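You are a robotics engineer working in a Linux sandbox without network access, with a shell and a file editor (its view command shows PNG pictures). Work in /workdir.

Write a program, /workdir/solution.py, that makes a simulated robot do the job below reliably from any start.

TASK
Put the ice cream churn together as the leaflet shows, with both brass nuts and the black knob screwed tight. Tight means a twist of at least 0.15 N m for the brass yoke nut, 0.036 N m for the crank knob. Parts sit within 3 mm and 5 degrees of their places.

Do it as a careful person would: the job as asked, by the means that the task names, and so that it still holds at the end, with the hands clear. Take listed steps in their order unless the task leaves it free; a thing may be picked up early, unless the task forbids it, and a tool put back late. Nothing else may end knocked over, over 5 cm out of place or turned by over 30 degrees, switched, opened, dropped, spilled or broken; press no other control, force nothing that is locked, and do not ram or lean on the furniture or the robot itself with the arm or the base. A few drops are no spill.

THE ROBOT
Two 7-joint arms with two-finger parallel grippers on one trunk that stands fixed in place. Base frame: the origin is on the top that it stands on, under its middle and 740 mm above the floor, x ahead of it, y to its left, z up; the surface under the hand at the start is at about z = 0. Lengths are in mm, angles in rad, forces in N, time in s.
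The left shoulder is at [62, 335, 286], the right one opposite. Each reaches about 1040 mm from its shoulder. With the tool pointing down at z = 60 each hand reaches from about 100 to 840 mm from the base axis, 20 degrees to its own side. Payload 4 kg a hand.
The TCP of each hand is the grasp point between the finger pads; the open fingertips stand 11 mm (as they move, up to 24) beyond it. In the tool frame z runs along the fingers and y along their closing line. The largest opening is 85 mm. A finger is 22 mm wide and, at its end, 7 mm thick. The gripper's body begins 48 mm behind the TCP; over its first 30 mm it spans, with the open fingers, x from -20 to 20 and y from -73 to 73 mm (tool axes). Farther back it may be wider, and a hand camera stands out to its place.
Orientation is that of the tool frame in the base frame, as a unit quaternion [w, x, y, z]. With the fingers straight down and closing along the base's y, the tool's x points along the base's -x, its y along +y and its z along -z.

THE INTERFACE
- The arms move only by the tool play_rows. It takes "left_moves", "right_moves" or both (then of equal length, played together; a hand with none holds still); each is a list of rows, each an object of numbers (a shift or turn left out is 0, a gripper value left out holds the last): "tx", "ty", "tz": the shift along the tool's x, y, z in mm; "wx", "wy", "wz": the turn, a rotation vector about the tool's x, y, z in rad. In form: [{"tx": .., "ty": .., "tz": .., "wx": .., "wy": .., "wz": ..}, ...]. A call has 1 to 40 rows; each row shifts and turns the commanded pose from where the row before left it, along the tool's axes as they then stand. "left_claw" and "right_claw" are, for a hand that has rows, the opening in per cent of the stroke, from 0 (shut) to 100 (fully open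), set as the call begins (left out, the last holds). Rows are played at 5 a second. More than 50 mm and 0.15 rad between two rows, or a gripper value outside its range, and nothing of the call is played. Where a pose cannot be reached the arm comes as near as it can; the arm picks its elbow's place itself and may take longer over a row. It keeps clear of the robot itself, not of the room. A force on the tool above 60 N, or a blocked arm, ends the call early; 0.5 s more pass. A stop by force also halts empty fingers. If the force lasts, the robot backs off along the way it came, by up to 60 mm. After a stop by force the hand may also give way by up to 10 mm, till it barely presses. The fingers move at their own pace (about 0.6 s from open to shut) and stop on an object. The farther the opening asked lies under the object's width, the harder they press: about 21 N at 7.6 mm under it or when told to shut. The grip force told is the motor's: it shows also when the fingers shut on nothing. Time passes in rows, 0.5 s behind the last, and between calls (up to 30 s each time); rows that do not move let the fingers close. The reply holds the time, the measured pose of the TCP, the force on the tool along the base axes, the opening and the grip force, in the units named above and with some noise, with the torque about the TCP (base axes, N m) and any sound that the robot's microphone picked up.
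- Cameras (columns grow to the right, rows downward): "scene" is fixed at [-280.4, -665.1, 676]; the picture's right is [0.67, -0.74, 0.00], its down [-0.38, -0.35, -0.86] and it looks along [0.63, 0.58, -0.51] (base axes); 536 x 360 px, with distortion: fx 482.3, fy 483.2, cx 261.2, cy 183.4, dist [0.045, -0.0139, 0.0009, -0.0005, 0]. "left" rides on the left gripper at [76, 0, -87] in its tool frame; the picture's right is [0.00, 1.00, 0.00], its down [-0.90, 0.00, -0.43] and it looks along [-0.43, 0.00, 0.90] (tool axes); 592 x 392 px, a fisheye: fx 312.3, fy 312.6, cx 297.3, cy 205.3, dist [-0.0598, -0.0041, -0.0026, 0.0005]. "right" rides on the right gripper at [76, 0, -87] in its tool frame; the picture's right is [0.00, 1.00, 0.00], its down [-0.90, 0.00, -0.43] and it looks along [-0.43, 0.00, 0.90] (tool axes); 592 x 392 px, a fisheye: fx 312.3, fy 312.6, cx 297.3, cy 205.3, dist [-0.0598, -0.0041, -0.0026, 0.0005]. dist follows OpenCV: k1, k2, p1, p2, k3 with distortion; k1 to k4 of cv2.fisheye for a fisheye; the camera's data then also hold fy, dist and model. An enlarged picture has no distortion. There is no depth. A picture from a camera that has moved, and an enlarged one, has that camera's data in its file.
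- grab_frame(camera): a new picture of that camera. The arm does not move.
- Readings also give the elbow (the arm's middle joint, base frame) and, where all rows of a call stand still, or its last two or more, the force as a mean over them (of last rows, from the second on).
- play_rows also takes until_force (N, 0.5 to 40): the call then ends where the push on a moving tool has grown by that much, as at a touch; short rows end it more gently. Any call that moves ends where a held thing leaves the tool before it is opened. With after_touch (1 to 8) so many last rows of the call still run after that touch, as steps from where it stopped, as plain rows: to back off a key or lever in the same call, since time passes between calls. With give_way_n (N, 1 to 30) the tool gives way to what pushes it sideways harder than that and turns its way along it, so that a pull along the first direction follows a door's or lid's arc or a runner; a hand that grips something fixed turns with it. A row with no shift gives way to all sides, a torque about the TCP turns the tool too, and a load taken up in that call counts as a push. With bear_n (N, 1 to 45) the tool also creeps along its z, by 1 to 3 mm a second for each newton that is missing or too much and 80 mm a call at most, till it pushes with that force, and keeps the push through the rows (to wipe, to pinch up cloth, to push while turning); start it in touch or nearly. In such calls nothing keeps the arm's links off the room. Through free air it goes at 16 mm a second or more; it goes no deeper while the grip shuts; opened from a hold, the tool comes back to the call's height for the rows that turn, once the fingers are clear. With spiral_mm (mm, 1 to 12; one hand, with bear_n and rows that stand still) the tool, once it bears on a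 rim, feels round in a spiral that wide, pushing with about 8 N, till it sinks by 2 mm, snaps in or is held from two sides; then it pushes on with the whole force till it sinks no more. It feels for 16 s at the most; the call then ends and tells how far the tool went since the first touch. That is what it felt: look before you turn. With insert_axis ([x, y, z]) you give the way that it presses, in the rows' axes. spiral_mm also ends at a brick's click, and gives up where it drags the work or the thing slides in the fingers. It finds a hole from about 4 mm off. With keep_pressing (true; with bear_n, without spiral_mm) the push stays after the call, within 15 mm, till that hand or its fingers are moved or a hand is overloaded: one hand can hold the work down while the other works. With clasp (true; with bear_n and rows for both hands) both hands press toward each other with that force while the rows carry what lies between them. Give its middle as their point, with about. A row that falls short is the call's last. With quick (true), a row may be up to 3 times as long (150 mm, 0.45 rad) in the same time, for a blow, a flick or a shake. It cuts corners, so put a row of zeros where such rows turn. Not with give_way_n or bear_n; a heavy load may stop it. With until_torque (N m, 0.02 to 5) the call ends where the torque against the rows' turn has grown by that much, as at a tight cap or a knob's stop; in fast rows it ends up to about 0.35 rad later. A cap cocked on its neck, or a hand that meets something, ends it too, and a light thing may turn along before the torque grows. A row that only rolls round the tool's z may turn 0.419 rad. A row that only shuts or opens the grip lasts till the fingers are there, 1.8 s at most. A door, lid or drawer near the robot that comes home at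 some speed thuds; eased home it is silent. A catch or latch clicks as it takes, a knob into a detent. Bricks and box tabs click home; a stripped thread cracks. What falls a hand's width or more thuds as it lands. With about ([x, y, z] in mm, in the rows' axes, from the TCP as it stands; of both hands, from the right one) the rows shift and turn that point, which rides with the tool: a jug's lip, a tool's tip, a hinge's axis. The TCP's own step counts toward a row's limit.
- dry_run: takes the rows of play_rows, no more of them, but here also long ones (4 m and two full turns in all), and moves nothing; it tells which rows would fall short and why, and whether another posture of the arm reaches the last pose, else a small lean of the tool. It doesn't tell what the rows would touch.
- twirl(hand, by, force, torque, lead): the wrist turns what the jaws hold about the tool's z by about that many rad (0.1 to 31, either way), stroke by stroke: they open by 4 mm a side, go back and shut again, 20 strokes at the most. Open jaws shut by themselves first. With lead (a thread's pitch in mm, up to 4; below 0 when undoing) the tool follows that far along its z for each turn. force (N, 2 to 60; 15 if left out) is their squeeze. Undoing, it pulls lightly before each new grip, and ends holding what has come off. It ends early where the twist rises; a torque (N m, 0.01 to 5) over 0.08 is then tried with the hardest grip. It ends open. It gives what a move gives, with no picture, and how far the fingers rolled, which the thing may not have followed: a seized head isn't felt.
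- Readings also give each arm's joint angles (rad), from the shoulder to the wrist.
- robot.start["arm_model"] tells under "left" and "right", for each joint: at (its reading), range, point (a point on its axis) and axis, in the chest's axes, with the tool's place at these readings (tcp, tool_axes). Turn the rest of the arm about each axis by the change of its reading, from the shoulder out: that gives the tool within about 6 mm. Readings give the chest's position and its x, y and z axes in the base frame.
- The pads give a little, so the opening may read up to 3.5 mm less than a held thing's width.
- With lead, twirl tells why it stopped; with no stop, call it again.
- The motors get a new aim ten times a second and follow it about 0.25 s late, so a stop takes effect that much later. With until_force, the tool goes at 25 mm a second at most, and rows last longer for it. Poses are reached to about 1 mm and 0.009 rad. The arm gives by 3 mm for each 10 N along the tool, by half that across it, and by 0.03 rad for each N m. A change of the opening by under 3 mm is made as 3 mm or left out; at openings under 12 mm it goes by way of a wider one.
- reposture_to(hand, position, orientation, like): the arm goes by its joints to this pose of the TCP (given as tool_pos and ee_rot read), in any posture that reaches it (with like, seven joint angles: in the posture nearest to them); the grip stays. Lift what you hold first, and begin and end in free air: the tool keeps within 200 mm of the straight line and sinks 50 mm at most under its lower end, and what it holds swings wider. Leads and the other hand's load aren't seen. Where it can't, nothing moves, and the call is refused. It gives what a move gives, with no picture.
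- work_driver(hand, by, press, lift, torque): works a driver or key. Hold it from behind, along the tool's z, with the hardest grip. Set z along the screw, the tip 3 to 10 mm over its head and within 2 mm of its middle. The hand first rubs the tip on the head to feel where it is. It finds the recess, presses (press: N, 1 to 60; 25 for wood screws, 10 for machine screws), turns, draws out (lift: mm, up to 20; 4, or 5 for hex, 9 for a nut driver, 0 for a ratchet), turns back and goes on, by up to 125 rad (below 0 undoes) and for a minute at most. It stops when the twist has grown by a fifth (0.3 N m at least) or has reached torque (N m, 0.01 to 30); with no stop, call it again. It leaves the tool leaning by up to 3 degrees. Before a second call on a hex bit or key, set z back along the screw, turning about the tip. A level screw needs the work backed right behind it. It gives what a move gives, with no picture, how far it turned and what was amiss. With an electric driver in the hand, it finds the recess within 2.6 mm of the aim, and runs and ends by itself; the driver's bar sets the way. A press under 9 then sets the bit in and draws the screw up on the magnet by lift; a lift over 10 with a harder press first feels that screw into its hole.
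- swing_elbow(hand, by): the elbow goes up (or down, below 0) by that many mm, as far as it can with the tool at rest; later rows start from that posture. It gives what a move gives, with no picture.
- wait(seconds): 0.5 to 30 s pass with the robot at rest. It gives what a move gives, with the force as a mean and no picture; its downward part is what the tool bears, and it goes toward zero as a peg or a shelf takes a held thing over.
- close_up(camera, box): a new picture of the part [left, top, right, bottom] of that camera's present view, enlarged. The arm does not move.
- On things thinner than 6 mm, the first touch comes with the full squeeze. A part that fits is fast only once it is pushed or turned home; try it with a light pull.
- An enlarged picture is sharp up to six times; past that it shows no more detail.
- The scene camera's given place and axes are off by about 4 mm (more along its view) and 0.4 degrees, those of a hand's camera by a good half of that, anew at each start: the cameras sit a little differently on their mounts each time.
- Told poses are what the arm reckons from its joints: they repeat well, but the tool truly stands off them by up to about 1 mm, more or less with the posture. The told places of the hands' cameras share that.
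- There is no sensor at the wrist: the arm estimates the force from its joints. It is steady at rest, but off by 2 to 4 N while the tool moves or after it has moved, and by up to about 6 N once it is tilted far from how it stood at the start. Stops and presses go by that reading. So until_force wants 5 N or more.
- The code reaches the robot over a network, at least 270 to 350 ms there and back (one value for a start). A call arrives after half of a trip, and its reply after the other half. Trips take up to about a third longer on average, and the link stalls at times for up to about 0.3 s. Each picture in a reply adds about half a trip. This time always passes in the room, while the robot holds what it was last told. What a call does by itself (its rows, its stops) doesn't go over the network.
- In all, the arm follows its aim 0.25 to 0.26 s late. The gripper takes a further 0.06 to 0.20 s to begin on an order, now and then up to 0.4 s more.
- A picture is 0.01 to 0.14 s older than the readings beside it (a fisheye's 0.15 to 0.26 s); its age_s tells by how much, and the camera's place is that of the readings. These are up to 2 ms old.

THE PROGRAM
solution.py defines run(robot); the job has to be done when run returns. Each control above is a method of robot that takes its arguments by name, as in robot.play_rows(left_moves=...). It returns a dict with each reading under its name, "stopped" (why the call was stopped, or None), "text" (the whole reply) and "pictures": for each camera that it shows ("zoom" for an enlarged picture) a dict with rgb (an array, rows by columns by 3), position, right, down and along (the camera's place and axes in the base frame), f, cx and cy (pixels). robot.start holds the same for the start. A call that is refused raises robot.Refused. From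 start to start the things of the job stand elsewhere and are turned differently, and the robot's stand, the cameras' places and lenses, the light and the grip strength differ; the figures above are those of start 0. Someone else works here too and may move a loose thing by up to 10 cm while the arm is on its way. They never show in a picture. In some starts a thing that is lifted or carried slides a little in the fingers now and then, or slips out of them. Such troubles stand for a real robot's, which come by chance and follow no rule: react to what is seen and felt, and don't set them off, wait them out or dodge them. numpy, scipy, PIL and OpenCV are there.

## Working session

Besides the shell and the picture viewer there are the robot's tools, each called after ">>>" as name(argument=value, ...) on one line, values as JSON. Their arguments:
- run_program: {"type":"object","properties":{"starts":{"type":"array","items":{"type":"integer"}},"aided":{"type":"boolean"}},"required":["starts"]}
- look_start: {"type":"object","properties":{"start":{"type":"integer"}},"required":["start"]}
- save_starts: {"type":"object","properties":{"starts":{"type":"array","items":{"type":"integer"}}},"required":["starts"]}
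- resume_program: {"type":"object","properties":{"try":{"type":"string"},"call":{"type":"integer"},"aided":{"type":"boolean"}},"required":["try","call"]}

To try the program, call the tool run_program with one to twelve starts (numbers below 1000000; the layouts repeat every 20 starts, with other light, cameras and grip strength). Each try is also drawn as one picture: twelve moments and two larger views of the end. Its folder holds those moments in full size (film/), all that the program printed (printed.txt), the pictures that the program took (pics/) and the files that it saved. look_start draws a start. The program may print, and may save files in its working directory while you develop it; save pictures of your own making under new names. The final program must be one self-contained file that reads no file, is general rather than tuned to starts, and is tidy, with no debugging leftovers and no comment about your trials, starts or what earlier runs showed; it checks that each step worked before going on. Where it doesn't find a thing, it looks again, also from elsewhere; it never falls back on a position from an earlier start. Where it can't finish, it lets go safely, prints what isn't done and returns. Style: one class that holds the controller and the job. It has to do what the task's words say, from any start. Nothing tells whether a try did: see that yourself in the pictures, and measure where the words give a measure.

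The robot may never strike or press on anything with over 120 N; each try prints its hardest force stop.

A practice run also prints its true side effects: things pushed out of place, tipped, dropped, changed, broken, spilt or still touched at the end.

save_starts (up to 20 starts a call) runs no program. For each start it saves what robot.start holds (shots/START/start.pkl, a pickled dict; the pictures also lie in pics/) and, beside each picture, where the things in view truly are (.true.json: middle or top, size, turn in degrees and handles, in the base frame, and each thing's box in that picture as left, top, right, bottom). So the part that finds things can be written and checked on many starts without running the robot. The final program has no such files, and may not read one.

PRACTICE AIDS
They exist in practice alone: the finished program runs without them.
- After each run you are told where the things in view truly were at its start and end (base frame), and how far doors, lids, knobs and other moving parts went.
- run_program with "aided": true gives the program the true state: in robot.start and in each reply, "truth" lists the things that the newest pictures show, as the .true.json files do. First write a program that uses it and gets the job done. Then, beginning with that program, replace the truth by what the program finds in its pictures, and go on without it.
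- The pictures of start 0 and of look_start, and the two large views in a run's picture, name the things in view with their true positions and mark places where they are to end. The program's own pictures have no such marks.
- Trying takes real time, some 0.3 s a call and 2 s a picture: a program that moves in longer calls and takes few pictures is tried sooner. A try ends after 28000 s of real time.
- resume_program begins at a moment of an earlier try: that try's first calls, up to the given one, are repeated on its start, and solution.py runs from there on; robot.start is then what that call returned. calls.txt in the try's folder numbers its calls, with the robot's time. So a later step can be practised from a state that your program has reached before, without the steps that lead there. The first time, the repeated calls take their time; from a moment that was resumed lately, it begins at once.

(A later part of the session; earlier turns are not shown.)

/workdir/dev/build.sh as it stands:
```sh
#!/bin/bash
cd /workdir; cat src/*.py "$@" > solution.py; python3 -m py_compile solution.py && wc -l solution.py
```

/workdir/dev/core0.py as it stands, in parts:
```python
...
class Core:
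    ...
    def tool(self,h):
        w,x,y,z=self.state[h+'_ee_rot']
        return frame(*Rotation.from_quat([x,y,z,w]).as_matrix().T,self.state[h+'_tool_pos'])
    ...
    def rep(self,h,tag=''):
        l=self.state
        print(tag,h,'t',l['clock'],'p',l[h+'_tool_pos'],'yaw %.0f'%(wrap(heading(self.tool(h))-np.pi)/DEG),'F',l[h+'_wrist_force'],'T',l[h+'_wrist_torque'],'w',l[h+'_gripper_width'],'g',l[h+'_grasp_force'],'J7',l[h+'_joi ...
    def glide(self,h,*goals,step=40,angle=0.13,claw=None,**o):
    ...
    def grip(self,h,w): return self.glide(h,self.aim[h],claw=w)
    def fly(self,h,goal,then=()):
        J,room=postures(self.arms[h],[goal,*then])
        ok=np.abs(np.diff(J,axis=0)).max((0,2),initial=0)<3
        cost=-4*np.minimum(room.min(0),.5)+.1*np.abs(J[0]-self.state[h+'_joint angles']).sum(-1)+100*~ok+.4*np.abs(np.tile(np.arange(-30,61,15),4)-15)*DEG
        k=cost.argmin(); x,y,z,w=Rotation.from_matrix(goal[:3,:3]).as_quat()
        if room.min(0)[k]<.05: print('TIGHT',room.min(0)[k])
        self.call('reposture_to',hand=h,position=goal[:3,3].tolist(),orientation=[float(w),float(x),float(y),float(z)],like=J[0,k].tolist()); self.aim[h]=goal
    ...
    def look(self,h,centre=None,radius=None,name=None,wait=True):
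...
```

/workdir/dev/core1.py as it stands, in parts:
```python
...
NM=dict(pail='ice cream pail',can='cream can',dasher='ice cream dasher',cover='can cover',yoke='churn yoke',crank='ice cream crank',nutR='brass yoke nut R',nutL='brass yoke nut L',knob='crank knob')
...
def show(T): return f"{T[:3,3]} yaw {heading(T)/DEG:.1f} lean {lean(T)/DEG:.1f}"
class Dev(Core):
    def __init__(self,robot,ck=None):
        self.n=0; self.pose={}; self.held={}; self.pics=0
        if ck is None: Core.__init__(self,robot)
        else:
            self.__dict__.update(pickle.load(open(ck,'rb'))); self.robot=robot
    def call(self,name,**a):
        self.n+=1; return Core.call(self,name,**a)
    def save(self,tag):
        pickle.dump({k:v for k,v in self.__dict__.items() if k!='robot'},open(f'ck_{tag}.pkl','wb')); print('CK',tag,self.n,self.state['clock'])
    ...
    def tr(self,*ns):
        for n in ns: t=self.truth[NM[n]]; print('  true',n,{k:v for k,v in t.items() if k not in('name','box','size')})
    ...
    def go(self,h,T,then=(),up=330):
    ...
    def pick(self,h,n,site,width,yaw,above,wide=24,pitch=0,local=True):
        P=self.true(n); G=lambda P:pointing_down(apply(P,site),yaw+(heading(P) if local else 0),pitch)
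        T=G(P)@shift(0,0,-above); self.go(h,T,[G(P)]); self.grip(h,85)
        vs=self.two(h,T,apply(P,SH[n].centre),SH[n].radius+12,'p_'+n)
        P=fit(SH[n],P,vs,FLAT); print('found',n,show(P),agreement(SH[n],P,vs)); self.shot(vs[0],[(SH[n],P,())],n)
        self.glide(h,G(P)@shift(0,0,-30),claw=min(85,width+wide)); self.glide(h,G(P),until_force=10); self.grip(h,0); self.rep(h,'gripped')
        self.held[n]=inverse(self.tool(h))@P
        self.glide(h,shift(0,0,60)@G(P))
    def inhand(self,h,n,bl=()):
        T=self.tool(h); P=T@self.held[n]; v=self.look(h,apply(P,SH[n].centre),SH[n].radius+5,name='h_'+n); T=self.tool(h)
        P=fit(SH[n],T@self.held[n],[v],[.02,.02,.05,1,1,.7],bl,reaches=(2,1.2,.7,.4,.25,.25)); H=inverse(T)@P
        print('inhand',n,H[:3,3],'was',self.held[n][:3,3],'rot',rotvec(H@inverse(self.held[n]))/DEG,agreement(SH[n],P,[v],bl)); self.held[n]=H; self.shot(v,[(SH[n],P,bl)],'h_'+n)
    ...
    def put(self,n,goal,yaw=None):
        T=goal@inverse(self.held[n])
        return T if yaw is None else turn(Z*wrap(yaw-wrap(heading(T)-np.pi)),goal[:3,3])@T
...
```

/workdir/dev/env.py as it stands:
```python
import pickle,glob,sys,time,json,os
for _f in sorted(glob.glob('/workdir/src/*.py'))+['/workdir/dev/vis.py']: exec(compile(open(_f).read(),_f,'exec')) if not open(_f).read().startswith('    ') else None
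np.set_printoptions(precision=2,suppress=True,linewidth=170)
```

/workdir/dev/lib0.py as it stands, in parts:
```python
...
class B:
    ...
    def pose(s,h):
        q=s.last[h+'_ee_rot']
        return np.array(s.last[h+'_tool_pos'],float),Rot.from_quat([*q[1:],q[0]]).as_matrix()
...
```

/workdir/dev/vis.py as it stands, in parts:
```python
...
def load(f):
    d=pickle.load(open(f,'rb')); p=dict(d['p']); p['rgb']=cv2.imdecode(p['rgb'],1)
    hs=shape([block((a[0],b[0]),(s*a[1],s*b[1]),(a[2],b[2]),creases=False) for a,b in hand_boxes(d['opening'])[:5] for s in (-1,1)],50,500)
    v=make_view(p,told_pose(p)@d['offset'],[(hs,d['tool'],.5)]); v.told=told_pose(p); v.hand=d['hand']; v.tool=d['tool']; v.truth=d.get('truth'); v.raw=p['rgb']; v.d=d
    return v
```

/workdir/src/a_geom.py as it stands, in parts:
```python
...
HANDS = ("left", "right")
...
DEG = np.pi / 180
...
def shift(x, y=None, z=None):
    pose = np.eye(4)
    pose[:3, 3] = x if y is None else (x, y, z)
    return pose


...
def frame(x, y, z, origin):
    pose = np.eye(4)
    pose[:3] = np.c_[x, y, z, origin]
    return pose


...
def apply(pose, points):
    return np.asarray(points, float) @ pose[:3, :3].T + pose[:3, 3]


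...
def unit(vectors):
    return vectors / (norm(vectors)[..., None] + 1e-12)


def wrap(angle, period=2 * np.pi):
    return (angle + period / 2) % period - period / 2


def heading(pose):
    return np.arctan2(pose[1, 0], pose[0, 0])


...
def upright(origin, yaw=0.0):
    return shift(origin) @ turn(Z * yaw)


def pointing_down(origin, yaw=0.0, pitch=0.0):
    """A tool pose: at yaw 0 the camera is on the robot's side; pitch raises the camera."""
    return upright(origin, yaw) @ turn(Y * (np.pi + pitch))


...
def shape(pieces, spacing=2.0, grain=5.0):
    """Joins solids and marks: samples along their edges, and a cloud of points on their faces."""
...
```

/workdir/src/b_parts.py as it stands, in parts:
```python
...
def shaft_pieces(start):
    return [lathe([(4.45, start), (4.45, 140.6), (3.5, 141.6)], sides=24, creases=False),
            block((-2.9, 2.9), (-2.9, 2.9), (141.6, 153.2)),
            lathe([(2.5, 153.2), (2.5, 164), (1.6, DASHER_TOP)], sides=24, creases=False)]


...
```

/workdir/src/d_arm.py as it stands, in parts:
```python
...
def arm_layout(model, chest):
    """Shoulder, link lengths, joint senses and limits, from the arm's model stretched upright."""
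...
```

View /workdir/tmp/a.png

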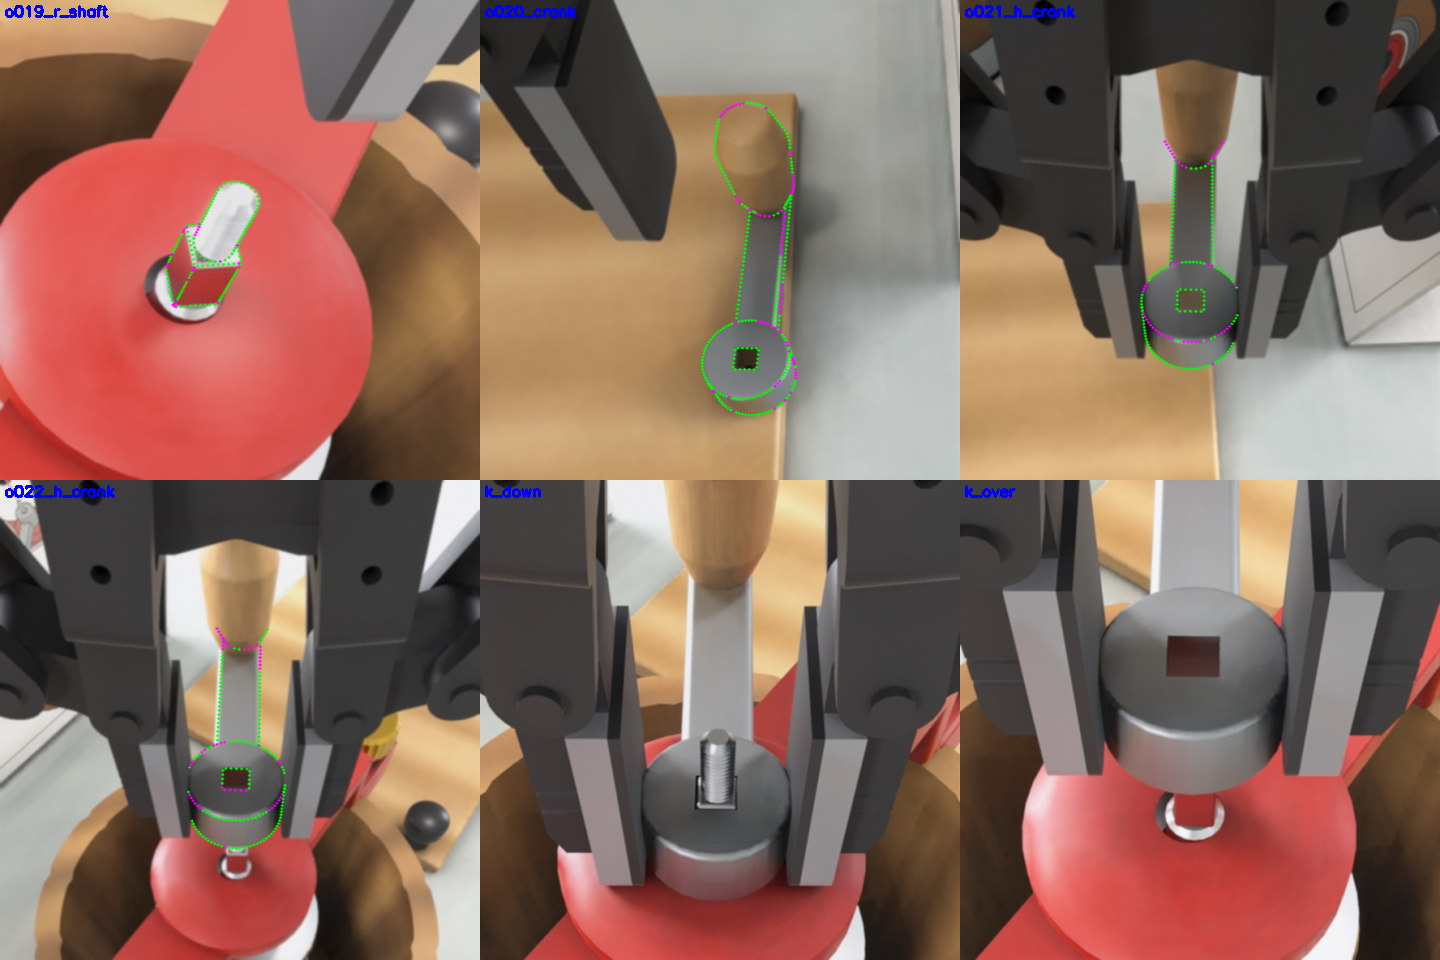

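```bash
cd /workdir
cat > dev/e9.py <<'EOF'
def run(robot):
    b=Dev(robot,'/workdir/runs/017_start5/ck_crankdown.pkl'); t0=time.time(); h='right'; P=b.pose['pail']
    b.pose['crank']=b.tool(h)@b.held['crank']; b.grip(h,40); b.glide(h,shift(0,0,50)@b.aim[h])
    tip=apply(b.pose['shaft'],(0,0,165))
    b.pick(h,'knob',(0,0,29-16+23),26,90*DEG,60,local=False,wide=16); b.inhand(h,'knob')
    T=b.put('knob',upright(tip),-40*DEG); b.go(h,shift(0,0,6)@T,[T],up=280); b.look(h,tip,30,name='k_over'); b.save('knobover')
    b.glide(h,shift(0,0,-15)@T,until_force=6,step=3); b.rep(h,'touch'); print(show(b.tool(h)@b.held['knob'])); b.look(h,tip,30,name='k_down'); b.tr('knob','crank'); b.save('knobtouch')
    for k in range(3):
        b.call('twirl',hand=h,by=6.3,lead=0.8,torque=0.06); b.rep(h,'twirl'); b.aim[h]=b.tool(h); b.look(h,tip,50,name=f'k_{k}'); b.tr('knob','crank','dasher')
    b.save('twirled')
    print(time.time()-t0)
EOF
dev/build.sh dev/core0.py dev/core1.py dev/e9.py
```

```text
650 solution.py
```

>>> resume_program(try="017_start5", call=418, aided=true)

```text
start 5: the program ran to its end; ended at 897 s after 36 calls; force stops 0; side effects: none; picture: runs/018_start5/film.png
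truly, at the start (base frame, mm): ice cream pail middle [305.0, 63.0, 72.0], turned 91.0 degrees; cream can middle [460.0, 370.0, 63.0], turned -22.0 degrees; ice cream dasher middle [467.0, 262.0, 92.0], turned 97.0 degrees; can cover middle [300.0, 319.0, 21.0], turned -169.0 degrees; churn yoke middle [357.0, -235.0, 27.0], turned 0.0 degrees; ice cream crank middle [458.0, -157.0, 30.0], turned 88.0 degrees; brass yoke nut middle [294.0, 254.0, 18.0], turned -10.0 degrees; brass yoke nut middle [365.0, -78.0, 18.0], turned 53.0 degrees; crank knob middle [267.0, -86.0, 24.0], turned 55.0 degrees; right churn board middle [355.0, -175.0, 5.0], turned -90.0 degrees; churn leaflet middle [615.0, 60.0, 133.0], turned -90.0 degrees; small yellow t-shirt middle [483.0, 530.0, 38.0], its own corners (two of the hem, then the upper outer ends) [[483.0, 518.0, 27.0], [497.0, 536.0, 5.0], [424.0, 552.0, 5.0], [565.0, 570.0, 7.0]], the middle of its top edge [490.0, 591.0, 5.0], 18% lying open; ironing basket middle [480.0, 537.0, 23.0], turned 0.0 degrees; left churn board middle [368.0, 292.0, 5.0], turned -93.0 degrees
truly, at the end (base frame, mm): ice cream pail middle [305.0, 63.0, 72.0], turned 90.0 degrees; cream can middle [305.0, 63.0, 68.0], turned -75.0 degrees; ice cream dasher middle [306.0, 64.0, 101.0], turned -96.0 degrees; can cover middle [305.0, 63.0, 128.0], turned -140.0 degrees; churn yoke middle [306.0, 64.0, 142.0], turned 90.0 degrees; ice cream crank middle [278.0, 66.0, 180.0], turned 175.0 degrees; brass yoke nut middle [294.0, 254.0, 18.0], turned -10.0 degrees; brass yoke nut middle [306.0, -25.0, 138.0], turned 6.0 degrees; crank knob middle [306.0, 64.0, 188.0], turned -77.0 degrees; left churn board middle [368.0, 292.0, 5.0], turned -93.0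 degrees; right churn board middle [355.0, -175.0, 5.0], turned -90.0 degrees; churn leaflet middle [615.0, 60.0, 133.0], turned -90.0 degrees; small yellow t-shirt middle [483.0, 530.0, 38.0], its own corners (two of the hem, then the upper outer ends) [[483.0, 518.0, 27.0], [497.0, 536.0, 5.0], [424.0, 552.0, 5.0], [565.0, 570.0, 7.0]], the middle of its top edge [490.0, 591.0, 5.0], 18% lying open; ironing basket middle [480.0, 537.0, 23.0], turned 0.0 degrees
found knob [267.57 -86.38   9.81] yaw 54.2 lean 0.1 (np.float64(0.756177377395343), np.float64(211.4047338983707))
gripped right t 782.5 p [268.1, -86.7, 45.5] yaw 90 F [-0.6, -1.4, -1.9] T [0.2, -0.21, -0.01] w 26.0 g 38.6 J7 2.443 []
inhand knob [-0.67 -0.29 35.74] was [-0.33  0.63 35.69] rot [ 0.05 -0.42  0.03] (np.float64(0.7023507304398275), np.float64(96.03490701213325))
CK knobover 442 794.3
touch right t 797.1 p [305.0, 63.8, 211.5] yaw -39 F [1.1, -0.7, -2.9] T [0.28, -0.06, -0.02] w 26.0 g 39.0 J7 0.822 ["stopped in row 7 (right hand): the force on the tool changed by as much as was asked; the commanded pose now lies on the row's line, as far along as the tool got"]
[305.09  63.31 175.76] yaw -75.6 lean 0.1
  true knob {'centre': [306.0, 63.0, 190.0], 'yaw': -74.0, 'tilt': 0, 'foot_top_z': [175.0, 204.0]}
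  true crank {'centre': [321.0, 40.0, 180.0], 'yaw': -56.0, 'tilt': 6, 'foot_top_z': [155.0, 205.0]}
CK knobtouch 445 798.4
twirl right t 823.6 p [305.3, 62.7, 210.9] yaw 139 F [-1.1, -1.5, -3.5] T [0.22, -0.29, 0.07] w 37.6 g 0.1 J7 -1.426 ['fingers rolled: 6.301', 'strokes: 3']
  true knob {'centre': [306.0, 63.0, 189.0], 'yaw': -75.0, 'tilt': 0, 'foot_top_z': [174.0, 204.0]}
  true crank {'centre': [305.0, 34.0, 180.0], 'yaw': -92.0, 'tilt': 6, 'foot_top_z': [155.0, 205.0]}
  true dasher {'centre': [306.0, 63.0, 101.0], 'yaw': -2.0, 'tilt': 0, 'foot_top_z': [18.0, 184.0]}
twirl right t 858.9 p [305.6, 62.4, 210.0] yaw 138 F [0.6, -1.2, -2.0] T [0.33, 0.11, 0.1] w 37.6 g 0.1 J7 -1.524 ['fingers rolled: 6.301', 'strokes: 4']
  true knob {'centre': [306.0, 63.0, 188.0], 'yaw': -76.0, 'tilt': 0, 'foot_top_z': [174.0, 203.0]}
  true crank {'centre': [285.0, 44.0, 180.0], 'yaw': -138.0, 'tilt': 5, 'foot_top_z': [156.0, 204.0]}
  true dasher {'centre': [306.0, 64.0, 101.0], 'yaw': -48.0, 'tilt': 0, 'foot_top_z': [18.0, 183.0]}
twirl right t 894.5 p [306.2, 62.2, 209.6] yaw 137 F [1.4, -0.7, -2.3] T [0.23, 0.24, 0.07] w 37.6 g 0.0 J7 -1.538 ['fingers rolled: 6.301', 'strokes: 4']
  true knob {'centre': [306.0, 64.0, 188.0], 'yaw': -77.0, 'tilt': 0, 'foot_top_z': [173.0, 202.0]}
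  true crank {'centre': [278.0, 66.0, 180.0], 'yaw': 175.0, 'tilt': 3, 'foot_top_z': [157.0, 203.0]}
  true dasher {'centre': [306.0, 64.0, 101.0], 'yaw': -96.0, 'tilt': 0, 'foot_top_z': [18.0, 184.0]}
CK twirled 454 895.9
85.794189453125
```

```bash
cd /workdir && cat $(ls -d runs/* | tail -1)/printed.txt | sed 's/np.float64//g' | cut -c1-320 | head -12
```

```text
found knob [267.57 -86.38   9.81] yaw 54.2 lean 0.1 ((0.756177377395343), (211.4047338983707))
gripped right t 782.5 p [268.1, -86.7, 45.5] yaw 90 F [-0.6, -1.4, -1.9] T [0.2, -0.21, -0.01] w 26.0 g 38.6 J7 2.443 []
inhand knob [-0.67 -0.29 35.74] was [-0.33  0.63 35.69] rot [ 0.05 -0.42  0.03] ((0.7023507304398275), (96.03490701213325))
CK knobover 442 794.3
touch right t 797.1 p [305.0, 63.8, 211.5] yaw -39 F [1.1, -0.7, -2.9] T [0.28, -0.06, -0.02] w 26.0 g 39.0 J7 0.822 ["stopped in row 7 (right hand): the force on the tool changed by as much as was asked; the commanded pose now lies on the row's line, as far along as the tool got"]
[305.09  63.31 175.76] yaw -75.6 lean 0.1
  true knob {'centre': [306.0, 63.0, 190.0], 'yaw': -74.0, 'tilt': 0, 'foot_top_z': [175.0, 204.0]}
  true crank {'centre': [321.0, 40.0, 180.0], 'yaw': -56.0, 'tilt': 6, 'foot_top_z': [155.0, 205.0]}
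CK knobtouch 445 798.4
twirl right t 823.6 p [305.3, 62.7, 210.9] yaw 139 F [-1.1, -1.5, -3.5] T [0.22, -0.29, 0.07] w 37.6 g 0.1 J7 -1.426 ['fingers rolled: 6.301', 'strokes: 3']
  true knob {'centre': [306.0, 63.0, 189.0], 'yaw': -75.0, 'tilt': 0, 'foot_top_z': [174.0, 204.0]}
  true crank {'centre': [305.0, 34.0, 180.0], 'yaw': -92.0, 'tilt': 6, 'foot_top_z': [155.0, 205.0]}
```

```bash
cd /workdir
cat > dev/e10.py <<'EOF'
def run(robot):
    b=Dev(robot,'/workdir/runs/018_start5/ck_twirled.pkl'); t0=time.time(); h='right'; P=b.pose['pail']
    def st(tag):
        b.call('grab_frame',camera=h); k,c,d,cn=(b.truth[NM[n]] for n in('knob','crank','dasher','can')); print(tag,'knob',k['yaw'],k['foot_top_z'],'crank',c['yaw'],c['tilt'],'dasher',d['yaw'],'can',cn['yaw'],'rel',wrap((k['yaw']-d['yaw'])*DEG)/DEG)
    def roll(a,**o):
        n=int(np.ceil(abs(a)/.41)); r=b.call('play_rows',right_moves=[dict(wz=a/n)]*n,**o); b.aim[h]=b.tool(h)
    C=np.array([305.8,63.,209]); b.glide(h,pointing_down(C,137*DEG)); roll(-2.5); b.rep(h); A=b.tool(h); A=pointing_down(C,wrap(heading(A)-np.pi)); st('0')
    for k,F in enumerate([0,0,0,0,0,10,10,20,20,30]):
        b.grip(h,0); roll(3.0,**({'bear_n':F} if F else {})); b.rep(h); b.grip(h,38); roll(-3.0); b.glide(h,A); st(F)
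        if k==4: b.save('free')
    print(time.time()-t0)
EOF
dev/build.sh dev/core0.py dev/core1.py dev/e10.py; python3 - <<'EOF'
exec(open('dev/env.py').read())
s=pickle.load(open('shots/5/start.pkl','rb'))
print(arm_layout(s['arm_model']['left'],s['chest position']))
EOF
```

```text
650 solution.py
namespace(shoulder=array([ 60.1, 330. , 285.7]), links=array([420.8 , 314.37, 309.5 ]), senses=array([-1.,  1.,  1.,  1.,  1.,  1.,  1.]), limits=array([3.05, 2.2 , 3.05, 2.53, 3.05, 2.04, 3.05]))
```

>>> resume_program(try="018_start5", call=454, aided=true)

```text
start 5: the program ran to its end; ended at 1023 s after 63 calls; force stops 0; side effects: none; picture: runs/019_start5/film.png
truly, at the start (base frame, mm): ice cream pail middle [305.0, 63.0, 72.0], turned 91.0 degrees; cream can middle [460.0, 370.0, 63.0], turned -22.0 degrees; ice cream dasher middle [467.0, 262.0, 92.0], turned 97.0 degrees; can cover middle [300.0, 319.0, 21.0], turned -169.0 degrees; churn yoke middle [357.0, -235.0, 27.0], turned 0.0 degrees; ice cream crank middle [458.0, -157.0, 30.0], turned 88.0 degrees; brass yoke nut middle [294.0, 254.0, 18.0], turned -10.0 degrees; brass yoke nut middle [365.0, -78.0, 18.0], turned 53.0 degrees; crank knob middle [267.0, -86.0, 24.0], turned 55.0 degrees; right churn board middle [355.0, -175.0, 5.0], turned -90.0 degrees; churn leaflet middle [615.0, 60.0, 133.0], turned -90.0 degrees; small yellow t-shirt middle [483.0, 530.0, 38.0], its own corners (two of the hem, then the upper outer ends) [[483.0, 518.0, 27.0], [497.0, 536.0, 5.0], [424.0, 552.0, 5.0], [565.0, 570.0, 7.0]], the middle of its top edge [490.0, 591.0, 5.0], 18% lying open; ironing basket middle [480.0, 537.0, 23.0], turned 0.0 degrees; left churn board middle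 [368.0, 292.0, 5.0], turned -93.0 degrees
truly, at the end (base frame, mm): ice cream pail middle [305.0, 63.0, 72.0], turned 90.0 degrees; cream can middle [306.0, 64.0, 68.0], turned -75.0 degrees; ice cream dasher middle [306.0, 64.0, 102.0], turned -127.0 degrees; can cover middle [306.0, 64.0, 128.0], turned -139.0 degrees; churn yoke middle [306.0, 64.0, 142.0], turned 90.0 degrees; ice cream crank middle [282.0, 77.0, 180.0], turned 152.0 degrees; brass yoke nut middle [294.0, 254.0, 18.0], turned -10.0 degrees; brass yoke nut middle [306.0, -25.0, 138.0], turned 6.0 degrees; crank knob middle [306.0, 64.0, 186.0], turned 9.0 degrees; left churn board middle [368.0, 292.0, 5.0], turned -93.0 degrees; right churn board middle [355.0, -175.0, 5.0], turned -90.0 degrees; churn leaflet middle [615.0, 60.0, 133.0], turned -90.0 degrees; small yellow t-shirt middle [483.0, 530.0, 38.0], its own corners (two of the hem, then the upper outer ends) [[483.0, 518.0, 27.0], [497.0, 536.0, 5.0], [424.0, 552.0, 5.0], [565.0, 570.0, 7.0]], the middle of its top edge [490.0, 591.0, 5.0], 18% lying open; ironing basket middle [480.0, 537.0, 23.0], turned 0.0 degrees
 right t 900.4 p [305.7, 63.4, 209.4] yaw -79 F [0.5, -0.5, -3.1] T [0.27, 0.13, -0.02] w 37.6 g 0.1 J7 0.124 []
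0 knob -77.0 [173.0, 202.0] crank 175.0 3 dasher -96.0 can -75.0 rel 18.99999999999999
 right t 905.1 p [305.3, 63.7, 209.3] yaw 109 F [-0.6, 1.8, -4.2] T [0.13, -0.49, -0.05] w 26.0 g 38.8 J7 -1.627 []
0 knob 111.0 [173.0, 202.0] crank 132.0 3 dasher -140.0 can -75.0 rel -108.99999999999999
 right t 916.4 p [305.5, 63.0, 208.1] yaw 109 F [0.3, 2.7, -4.3] T [0.57, -0.09, 0.11] w 25.6 g 39.2 J7 -1.621 []
0 knob -61.0 [172.0, 201.0] crank 69.0 2 dasher 157.0 can -75.0 rel 142.00000000000003
 right t 927.8 p [304.7, 64.0, 208.5] yaw 109 F [1.4, -1.5, -3.8] T [0.11, -0.06, 0.11] w 26.0 g 38.9 J7 -1.627 []
0 knob 127.0 [172.0, 202.0] crank 26.0 2 dasher 113.0 can -75.0 rel 13.999999999999995
 right t 938.0 p [304.9, 63.7, 209.1] yaw 108 F [2.6, 0.2, -2.3] T [0.2, -0.31, 0.16] w 25.6 g 38.9 J7 -1.632 []
0 knob -46.0 [172.0, 201.0] crank -14.0 1 dasher 75.0 can -75.0 rel -121.0
 right t 948.2 p [305.2, 64.0, 208.8] yaw 109 F [1.1, -0.6, -3.8] T [0.33, -0.12, 0.01] w 26.0 g 38.1 J7 -1.627 []
0 knob 141.0 [172.0, 201.0] crank -79.0 1 dasher 8.0 can -75.0 rel 132.99999999999997
CK free 487 953.5
 right t 961.1 p [305.3, 64.8, 208.0] yaw 109 F [-1.8, -0.2, 10.5] T [-0.18, -0.14, 0.08] w 25.6 g 38.4 J7 -2.405 []
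10 knob -30.0 [171.0, 200.0] crank -80.0 0 dasher 7.0 can -75.0 rel -36.999999999999986
 right t 974.7 p [305.9, 64.8, 208.6] yaw 109 F [-2.8, 0.1, 11.3] T [-0.24, 0.01, 0.16] w 25.6 g 38.8 J7 -2.501 []
10 knob 158.0 [171.0, 200.0] crank -81.0 0 dasher 9.0 can -75.0 rel 149.0
 right t 988.4 p [305.3, 65.2, 208.7] yaw 109 F [-6.1, -3.7, 17.9] T [0.14, -0.46, 0.17] w 25.6 g 38.5 J7 -2.527 []
20 knob -12.0 [171.0, 200.0] crank -81.0 0 dasher 8.0 can -75.0 rel -20.000000000000004
 right t 1002.1 p [304.9, 64.9, 208.5] yaw 109 F [-2.3, -6.0, 20.6] T [0.22, -0.43, 0.0] w 25.6 g 39.1 J7 -2.597 []
20 knob 176.0 [171.0, 200.0] crank -81.0 0 dasher 4.0 can -75.0 rel 171.99999999999997
 right t 1015.7 p [305.5, 65.7, 206.2] yaw 109 F [-3.7, -5.2, 30.5] T [0.22, -0.16, 0.19] w 25.6 g 38.9 J7 -2.655 []
30 knob 9.0 [171.0, 200.0] crank 152.0 0 dasher -127.0 can -75.0 rel 135.99999999999997
99.50104713439941
```

```bash
cd /workdir && cat $(ls -d runs/* | tail -1)/printed.txt | sed 's/np.float64//g' | cut -c1-200 | grep -v '^ right'
```

```text
0 knob -77.0 [173.0, 202.0] crank 175.0 3 dasher -96.0 can -75.0 rel 18.99999999999999
0 knob 111.0 [173.0, 202.0] crank 132.0 3 dasher -140.0 can -75.0 rel -108.99999999999999
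0 knob -61.0 [172.0, 201.0] crank 69.0 2 dasher 157.0 can -75.0 rel 142.00000000000003
0 knob 127.0 [172.0, 202.0] crank 26.0 2 dasher 113.0 can -75.0 rel 13.999999999999995
0 knob -46.0 [172.0, 201.0] crank -14.0 1 dasher 75.0 can -75.0 rel -121.0
0 knob 141.0 [172.0, 201.0] crank -79.0 1 dasher 8.0 can -75.0 rel 132.99999999999997
CK free 487 953.5
10 knob -30.0 [171.0, 200.0] crank -80.0 0 dasher 7.0 can -75.0 rel -36.999999999999986
10 knob 158.0 [171.0, 200.0] crank -81.0 0 dasher 9.0 can -75.0 rel 149.0
20 knob -12.0 [171.0, 200.0] crank -81.0 0 dasher 8.0 can -75.0 rel -20.000000000000004
20 knob 176.0 [171.0, 200.0] crank -81.0 0 dasher 4.0 can -75.0 rel 171.99999999999997
30 knob 9.0 [171.0, 200.0] crank 152.0 0 dasher -127.0 can -75.0 rel 135.99999999999997
99.50104713439941
```

```bash
cd /workdir && python3 - <<'EOF'
s=open('dev/core1.py').read()
s=s.replace("self.robot=robot\n","self.robot=robot\n            if 'clock' in robot.start and abs(robot.start['clock']-self.state['clock'])>2: self.state=robot.start; self.aim={h:self.tool(h) for h in HANDS}\n",1)
open('dev/core1.py','w').write(s)
EOF
tail -3 runs/019_start5/calls.txt
cat > dev/e11.py <<'EOF'
def run(robot):
    b=Dev(robot,'/workdir/runs/019_start5/ck_free.pkl'); t0=time.time(); h='right'; P=b.pose['pail']
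    def st(tag):
        b.call('grab_frame',camera=h); k,c,d,cn=(b.truth[NM[n]] for n in('knob','crank','dasher','can')); print(tag,'knob',k['yaw'],k['foot_top_z'],'crank',c['yaw'],c['tilt'],'dasher',d['yaw'],'can',cn['yaw'],'rel',wrap((k['yaw']-c['yaw'])*DEG)/DEG); return c['yaw']
    def roll(a,**o):
        n=int(np.ceil(abs(a)/.41)); r=b.call('play_rows',right_moves=[dict(wz=a/n)]*n,**o); b.aim[h]=b.tool(h)
    C=np.array([305.8,63.7,208]); A=pointing_down(C,-79*DEG); b.glide(h,A); b.grip(h,0); roll(107*DEG); b.grip(h,38); roll(-107*DEG); az=st('turned')*DEG
    u=np.array([np.cos(az),np.sin(az),0]); z=unit(-u-.3*Z); y=np.cross(Z,u); x=np.cross(y,z)
    if x[2]<0: x,y=-x,-y
    H=frame(x,y,z,C*(1,1,0)+56*u+Z*188-8*z)
    b.fly('left',shift(0,0,150)@H@shift(0,0,-90),[H]); b.glide('left',H@shift(0,0,-90),H,claw=40); b.rep('left'); b.grip('left',0); b.rep('left'); b.call('grab_frame',camera='scene'); st('held'); b.save('held')
    for tq in (.04,.06,.08,.12,.16,.2,.3):
        b.glide(h,A); b.call('twirl',hand=h,by=1.5,lead=0.8,torque=tq); b.rep(h,'twirl'); b.aim[h]=b.tool(h); st(tq)
    print(time.time()-t0)
EOF
dev/build.sh dev/core0.py dev/core1.py dev/e11.py
```

```text
515 1020.9 s play_rows
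516 1022.1 s play_rows
517 1022.4 s grab_frame
654 solution.py
```

>>> resume_program(try="019_start5", call=516, aided=true)

```text
start 5: the program ran to its end; ended at 1143 s after 32 calls; force stops 0; side effects: ic crank is still touched; picture: runs/020_start5/film.png
truly, at the start (base frame, mm): ice cream pail middle [305.0, 63.0, 72.0], turned 91.0 degrees; cream can middle [460.0, 370.0, 63.0], turned -22.0 degrees; ice cream dasher middle [467.0, 262.0, 92.0], turned 97.0 degrees; can cover middle [300.0, 319.0, 21.0], turned -169.0 degrees; churn yoke middle [357.0, -235.0, 27.0], turned 0.0 degrees; ice cream crank middle [458.0, -157.0, 30.0], turned 88.0 degrees; brass yoke nut middle [294.0, 254.0, 18.0], turned -10.0 degrees; brass yoke nut middle [365.0, -78.0, 18.0], turned 53.0 degrees; crank knob middle [267.0, -86.0, 24.0], turned 55.0 degrees; right churn board middle [355.0, -175.0, 5.0], turned -90.0 degrees; churn leaflet middle [615.0, 60.0, 133.0], turned -90.0 degrees; small yellow t-shirt middle [483.0, 530.0, 38.0], its own corners (two of the hem, then the upper outer ends) [[483.0, 518.0, 27.0], [497.0, 536.0, 5.0], [424.0, 552.0, 5.0], [565.0, 570.0, 7.0]], the middle of its top edge [490.0, 591.0, 5.0], 18% lying open; ironing basket middle [480.0, 537.0, 23.0], turned 0.0 degrees; left churn board middle [368.0, 292.0, 5.0], turned -93.0 degrees
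truly, at the end (base frame, mm): ice cream pail middle [305.0, 63.0, 72.0], turned 90.0 degrees; cream can middle [306.0, 64.0, 68.0], turned -75.0 degrees; can cover middle [306.0, 64.0, 128.0], turned -139.0 degrees; churn yoke middle [306.0, 64.0, 142.0], turned 90.0 degrees; ice cream crank middle [326.0, 83.0, 180.0], turned 43.0 degrees; brass yoke nut middle [294.0, 254.0, 18.0], turned -10.0 degrees; brass yoke nut middle [306.0, -25.0, 138.0], turned 6.0 degrees; crank knob middle [306.0, 65.0, 186.0], turned -97.0 degrees; left churn board middle [368.0, 292.0, 5.0], turned -93.0 degrees; churn leaflet middle [615.0, 60.0, 133.0], turned -90.0 degrees; right churn board middle [355.0, -175.0, 5.0], turned -90.0 degrees
turned knob -98.0 [171.0, 200.0] crank 44.0 0 dasher 8.0 can -75.0 rel -142.0
 left t 1046.3 p [351.6, 107.7, 189.8] yaw 44 F [-2.3, 0.1, 1.2] T [0.08, 0.07, 0.23] w 40.5 g 0.0 J7 1.962 []
 left t 1047.7 p [351.2, 108.1, 190.3] yaw 44 F [-2.5, 0.2, 1.4] T [0.09, 0.08, 0.22] w 20.3 g 38.8 J7 1.962 []
held knob -95.0 [171.0, 200.0] crank 45.0 0 dasher 8.0 can -75.0 rel -140.0
CK held 498 1047.7
twirl right t 1061.2 p [306.4, 64.2, 208.4] yaw -80 F [0.3, 0.7, -2.0] T [0.05, 0.13, 0.08] w 37.6 g 0.0 J7 -0.103 ['fingers rolled: 0.017', 'strokes: 2', 'stopped: the twist at the wrist rose to the torque asked for']
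0.04 knob -95.0 [171.0, 200.0] crank 45.0 0 dasher 8.0 can -75.0 rel -140.0
twirl right t 1074.4 p [307.0, 63.4, 208.3] yaw -80 F [-1.9, 0.1, -3.4] T [0.22, -0.31, 0.09] w 37.6 g 0.0 J7 -0.093 ['fingers rolled: 0.0', 'strokes: 2', 'stopped: the twist at the wrist rose to the torque asked for']
0.06 knob -95.0 [171.0, 200.0] crank 45.0 0 dasher 8.0 can -75.0 rel -140.0
twirl right t 1087.6 p [306.8, 63.7, 208.2] yaw -80 F [-1.0, -0.7, -3.1] T [0.15, -0.29, 0.02] w 37.6 g 0.1 J7 -0.096 ['fingers rolled: 0.017', 'strokes: 2', 'stopped: the twist at the wrist rose to the torque asked for']
0.08 knob -95.0 [171.0, 200.0] crank 45.0 0 dasher 8.0 can -75.0 rel -140.0
twirl right t 1100.9 p [306.8, 64.1, 208.4] yaw -82 F [-2.3, 0.0, -4.2] T [0.12, -0.34, 0.14] w 38.0 g 0.1 J7 -0.112 ['fingers rolled: 0.035', 'strokes: 2', 'stopped: the twist at the wrist rose to the torque asked for']
0.12 knob -96.0 [171.0, 200.0] crank 45.0 0 dasher 8.0 can -75.0 rel -141.0
twirl right t 1114.5 p [306.5, 63.3, 208.1] yaw -83 F [-1.1, -0.7, -3.7] T [0.2, -0.2, 0.02] w 37.6 g 0.0 J7 -0.117 ['fingers rolled: 0.035', 'strokes: 2', 'stopped: the twist at the wrist rose to the torque asked for']
0.16 knob -96.0 [171.0, 200.0] crank 44.0 0 dasher 8.0 can -75.0 rel -140.0
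twirl right t 1128.0 p [305.9, 63.6, 208.3] yaw -85 F [-0.1, -0.9, -1.1] T [0.27, -0.09, -0.18] w 37.6 g 0.0 J7 -0.141 ['fingers rolled: 0.035', 'strokes: 2', 'stopped: the twist at the wrist rose to the torque asked for']
0.2 knob -97.0 [171.0, 200.0] crank 43.0 0 dasher 8.0 can -75.0 rel -140.0
twirl right t 1142.0 p [305.7, 64.0, 208.6] yaw -91 F [-0.7, 1.0, -3.7] T [-0.22, -0.28, 0.07] w 38.0 g 0.1 J7 -0.213 ['fingers rolled: 0.035', 'strokes: 2', 'stopped: the twist at the wrist rose to the torque asked for']
0.3 knob -97.0 [171.0, 200.0] crank 43.0 0 dasher 8.0 can -75.0 rel -140.0
126.48008155822754
```

```bash
cd /workdir && cat $(ls -d runs/* | tail -1)/printed.txt | sed 's/np.float64//g' | cut -c1-330 | head -12
```

```text
turned knob -98.0 [171.0, 200.0] crank 44.0 0 dasher 8.0 can -75.0 rel -142.0
 left t 1046.3 p [351.6, 107.7, 189.8] yaw 44 F [-2.3, 0.1, 1.2] T [0.08, 0.07, 0.23] w 40.5 g 0.0 J7 1.962 []
 left t 1047.7 p [351.2, 108.1, 190.3] yaw 44 F [-2.5, 0.2, 1.4] T [0.09, 0.08, 0.22] w 20.3 g 38.8 J7 1.962 []
held knob -95.0 [171.0, 200.0] crank 45.0 0 dasher 8.0 can -75.0 rel -140.0
CK held 498 1047.7
twirl right t 1061.2 p [306.4, 64.2, 208.4] yaw -80 F [0.3, 0.7, -2.0] T [0.05, 0.13, 0.08] w 37.6 g 0.0 J7 -0.103 ['fingers rolled: 0.017', 'strokes: 2', 'stopped: the twist at the wrist rose to the torque asked for']
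0.04 knob -95.0 [171.0, 200.0] crank 45.0 0 dasher 8.0 can -75.0 rel -140.0
twirl right t 1074.4 p [307.0, 63.4, 208.3] yaw -80 F [-1.9, 0.1, -3.4] T [0.22, -0.31, 0.09] w 37.6 g 0.0 J7 -0.093 ['fingers rolled: 0.0', 'strokes: 2', 'stopped: the twist at the wrist rose to the torque asked for']
0.06 knob -95.0 [171.0, 200.0] crank 45.0 0 dasher 8.0 can -75.0 rel -140.0
twirl right t 1087.6 p [306.8, 63.7, 208.2] yaw -80 F [-1.0, -0.7, -3.1] T [0.15, -0.29, 0.02] w 37.6 g 0.1 J7 -0.096 ['fingers rolled: 0.017', 'strokes: 2', 'stopped: the twist at the wrist rose to the torque asked for']
0.08 knob -95.0 [171.0, 200.0] crank 45.0 0 dasher 8.0 can -75.0 rel -140.0
twirl right t 1100.9 p [306.8, 64.1, 208.4] yaw -82 F [-2.3, 0.0, -4.2] T [0.12, -0.34, 0.14] w 38.0 g 0.1 J7 -0.112 ['fingers rolled: 0.035', 'strokes: 2', 'stopped: the twist at the wrist rose to the torque asked for']
```

```bash
cd /workdir
cat > dev/e12.py <<'EOF'
def run(robot):
    b=Dev(robot,'/workdir/runs/019_start5/ck_free.pkl'); t0=time.time(); h='right'; P=b.pose['pail']
    def st(tag):
        b.call('grab_frame',camera=h); k,c,d,cn=(b.truth[NM[n]] for n in('knob','crank','dasher','can')); print(tag,'knob',k['yaw'],k['foot_top_z'],'crank',c['yaw'],c['tilt'],c['foot_top_z'],'dasher',d['yaw'],d['foot_top_z'],'rel',((k['yaw']-c['yaw'])%360),b.state['right_wrist_force'])
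    def roll(a,**o):
        n=int(np.ceil(abs(a)/.41)); r=b.call('play_rows',right_moves=[dict(wz=a/n)]*n,**o); b.aim[h]=b.tool(h)
    C=np.array([305.8,63.7,209]); A=pointing_down(C,-79*DEG)
    for k,(F,a) in enumerate([(10,3),(10,3),(10,3),(10,2),(6,1),(6,1),(10,1),(10,1),(15,1),(20,1),(30,1)]):
        b.grip(h,0); roll(a,bear_n=F); f=b.state['right_wrist_force']; b.grip(h,38); roll(-a); b.glide(h,A); st((F,a,f))
        if k==3: b.save('near')
    print(time.time()-t0)
EOF
dev/build.sh dev/core0.py dev/core1.py dev/e12.py
```

```text
651 solution.py
```

>>> resume_program(try="019_start5", call=487, aided=true)

```text
start 5: the program ran to its end; ended at 1069 s after 66 calls; force stops 0; side effects: none; picture: runs/021_start5/film.png
truly, at the start (base frame, mm): ice cream pail middle [305.0, 63.0, 72.0], turned 91.0 degrees; cream can middle [460.0, 370.0, 63.0], turned -22.0 degrees; ice cream dasher middle [467.0, 262.0, 92.0], turned 97.0 degrees; can cover middle [300.0, 319.0, 21.0], turned -169.0 degrees; churn yoke middle [357.0, -235.0, 27.0], turned 0.0 degrees; ice cream crank middle [458.0, -157.0, 30.0], turned 88.0 degrees; brass yoke nut middle [294.0, 254.0, 18.0], turned -10.0 degrees; brass yoke nut middle [365.0, -78.0, 18.0], turned 53.0 degrees; crank knob middle [267.0, -86.0, 24.0], turned 55.0 degrees; right churn board middle [355.0, -175.0, 5.0], turned -90.0 degrees; churn leaflet middle [615.0, 60.0, 133.0], turned -90.0 degrees; small yellow t-shirt middle [483.0, 530.0, 38.0], its own corners (two of the hem, then the upper outer ends) [[483.0, 518.0, 27.0], [497.0, 536.0, 5.0], [424.0, 552.0, 5.0], [565.0, 570.0, 7.0]], the middle of its top edge [490.0, 591.0, 5.0], 18% lying open; ironing basket middle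 [480.0, 537.0, 23.0], turned 0.0 degrees; left churn board middle [368.0, 292.0, 5.0], turned -93.0 degrees
truly, at the end (base frame, mm): ice cream pail middle [305.0, 63.0, 72.0], turned 90.0 degrees; cream can middle [305.0, 64.0, 68.0], turned -75.0 degrees; can cover middle [306.0, 64.0, 128.0], turned -139.0 degrees; churn yoke middle [306.0, 64.0, 142.0], turned 90.0 degrees; ice cream crank middle [309.0, 92.0, 180.0], turned 84.0 degrees; brass yoke nut middle [294.0, 254.0, 18.0], turned -10.0 degrees; brass yoke nut middle [306.0, -25.0, 138.0], turned 6.0 degrees; crank knob middle [306.0, 65.0, 186.0], turned -163.0 degrees; left churn board middle [368.0, 292.0, 5.0], turned -93.0 degrees; right churn board middle [355.0, -175.0, 5.0], turned -90.0 degrees; churn leaflet middle [615.0, 60.0, 133.0], turned -90.0 degrees; small yellow t-shirt middle [483.0, 530.0, 38.0], its own corners (two of the hem, then the upper outer ends) [[483.0, 518.0, 27.0], [497.0, 536.0, 5.0], [424.0, 552.0, 5.0], [565.0, 570.0, 7.0]], the middle of its top edge [490.0, 591.0, 5.0], 18% lying open; ironing basket middle [480.0, 537.0, 23.0], turned 0.0 degrees
(10, 3, [-1.7, -0.1, 9.0]) knob -30.0 [171.0, 200.0] crank -80.0 0 [159.0, 201.0] dasher 8.0 [18.0, 184.0] rel 50.0 [0.2, 0.4, -3.5]
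(10, 3, [-1.0, -0.8, 10.1]) knob 158.0 [171.0, 200.0] crank -80.0 0 [159.0, 201.0] dasher 8.0 [18.0, 184.0] rel 238.0 [-2.4, 0.2, -4.2]
(10, 3, [-3.9, -3.0, 11.4]) knob -13.0 [171.0, 200.0] crank -81.0 0 [159.0, 201.0] dasher 8.0 [18.0, 184.0] rel 68.0 [0.3, -1.2, -3.7]
(10, 2, [-0.6, -3.6, 9.2]) knob -127.0 [171.0, 200.0] crank -82.0 0 [159.0, 201.0] dasher 8.0 [18.0, 184.0] rel 315.0 [-0.2, -1.1, -4.1]
CK near 511 1005.7
(6, 1, [0.7, -1.4, 6.9]) knob 176.0 [171.0, 200.0] crank -85.0 0 [159.0, 201.0] dasher 8.0 [18.0, 184.0] rel 261.0 [-0.2, 0.1, -3.6]
(6, 1, [0.9, -2.1, 4.7]) knob 119.0 [171.0, 200.0] crank -122.0 0 [159.0, 201.0] dasher 8.0 [18.0, 184.0] rel 241.0 [1.5, -1.3, -5.5]
(10, 1, [0.3, -5.1, 13.3]) knob 62.0 [171.0, 200.0] crank -150.0 0 [159.0, 201.0] dasher 8.0 [18.0, 184.0] rel 212.0 [0.0, -2.0, -2.5]
(10, 1, [-1.3, -2.8, 8.3]) knob 5.0 [171.0, 200.0] crank 163.0 0 [159.0, 201.0] dasher 8.0 [18.0, 184.0] rel 202.0 [0.1, -0.4, -3.3]
(15, 1, [-1.9, -6.2, 14.5]) knob -52.0 [171.0, 200.0] crank 143.0 0 [159.0, 201.0] dasher 8.0 [18.0, 184.0] rel 165.0 [-0.1, -0.9, -4.6]
(20, 1, [-1.0, -6.9, 22.6]) knob -108.0 [171.0, 200.0] crank 112.0 0 [159.0, 201.0] dasher 8.0 [18.0, 184.0] rel 140.0 [-1.8, -1.2, -3.7]
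(30, 1, [-1.9, -8.7, 28.2]) knob -163.0 [171.0, 200.0] crank 84.0 0 [159.0, 201.0] dasher 8.0 [18.0, 184.0] rel 113.0 [-0.4, -0.3, -4.2]
88.57047891616821
```

```bash
cd /workdir && cat > dev/e13.py <<'EOF'
def run(robot):
    b=Dev(robot,'/workdir/runs/021_start5/ck_near.pkl'); t0=time.time(); h='left'; P=b.pose['pail']
    def st(tag):
        b.call('grab_frame',camera=h); k,c,d,cn=(b.truth[NM[n]] for n in('knob','crank','dasher','can')); print(tag,'knob',k['yaw'],k['foot_top_z'],'crank',c['yaw'],c['tilt'],'dasher',d['yaw'],'rel',((k['yaw']-c['yaw'])%360)); return c['yaw']
    az=-82*DEG; C=np.array([305.8,63.9,208])
    u=np.array([np.cos(az),np.sin(az),0]); z=unit(-u-.3*Z); y=np.cross(Z,u); x=np.cross(y,z)
    if x[2]<0: x,y=-x,-y
    H=frame(x,y,z,C*(1,1,0)+56*u+Z*188-8*z)
    b.glide('right',shift(0,0,100)@b.aim['right'],shift(0,-120,130)@b.aim['right'])
    b.fly('right',shift(0,0,150)@H@shift(0,0,-90),[H]); b.glide('right',H@shift(0,0,-90),H,claw=40); b.grip('right',24); b.rep('right')
    A=pointing_down(C,0); b.go(h,shift(0,0,40)@A,[A]); b.glide(h,A,claw=38); st('held'); b.save('held')
    for tq in (.02,.036,.06,.06,.1,.1,.15,.2,.3):
        b.glide(h,A); b.call('twirl',hand=h,by=2.5,lead=0.8,torque=tq); b.rep(h,'twirl'); b.aim[h]=b.tool(h); st(tq)
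    print(time.time()-t0)
EOF
dev/build.sh dev/core0.py dev/core1.py dev/e13.py
```

```text
654 solution.py
```

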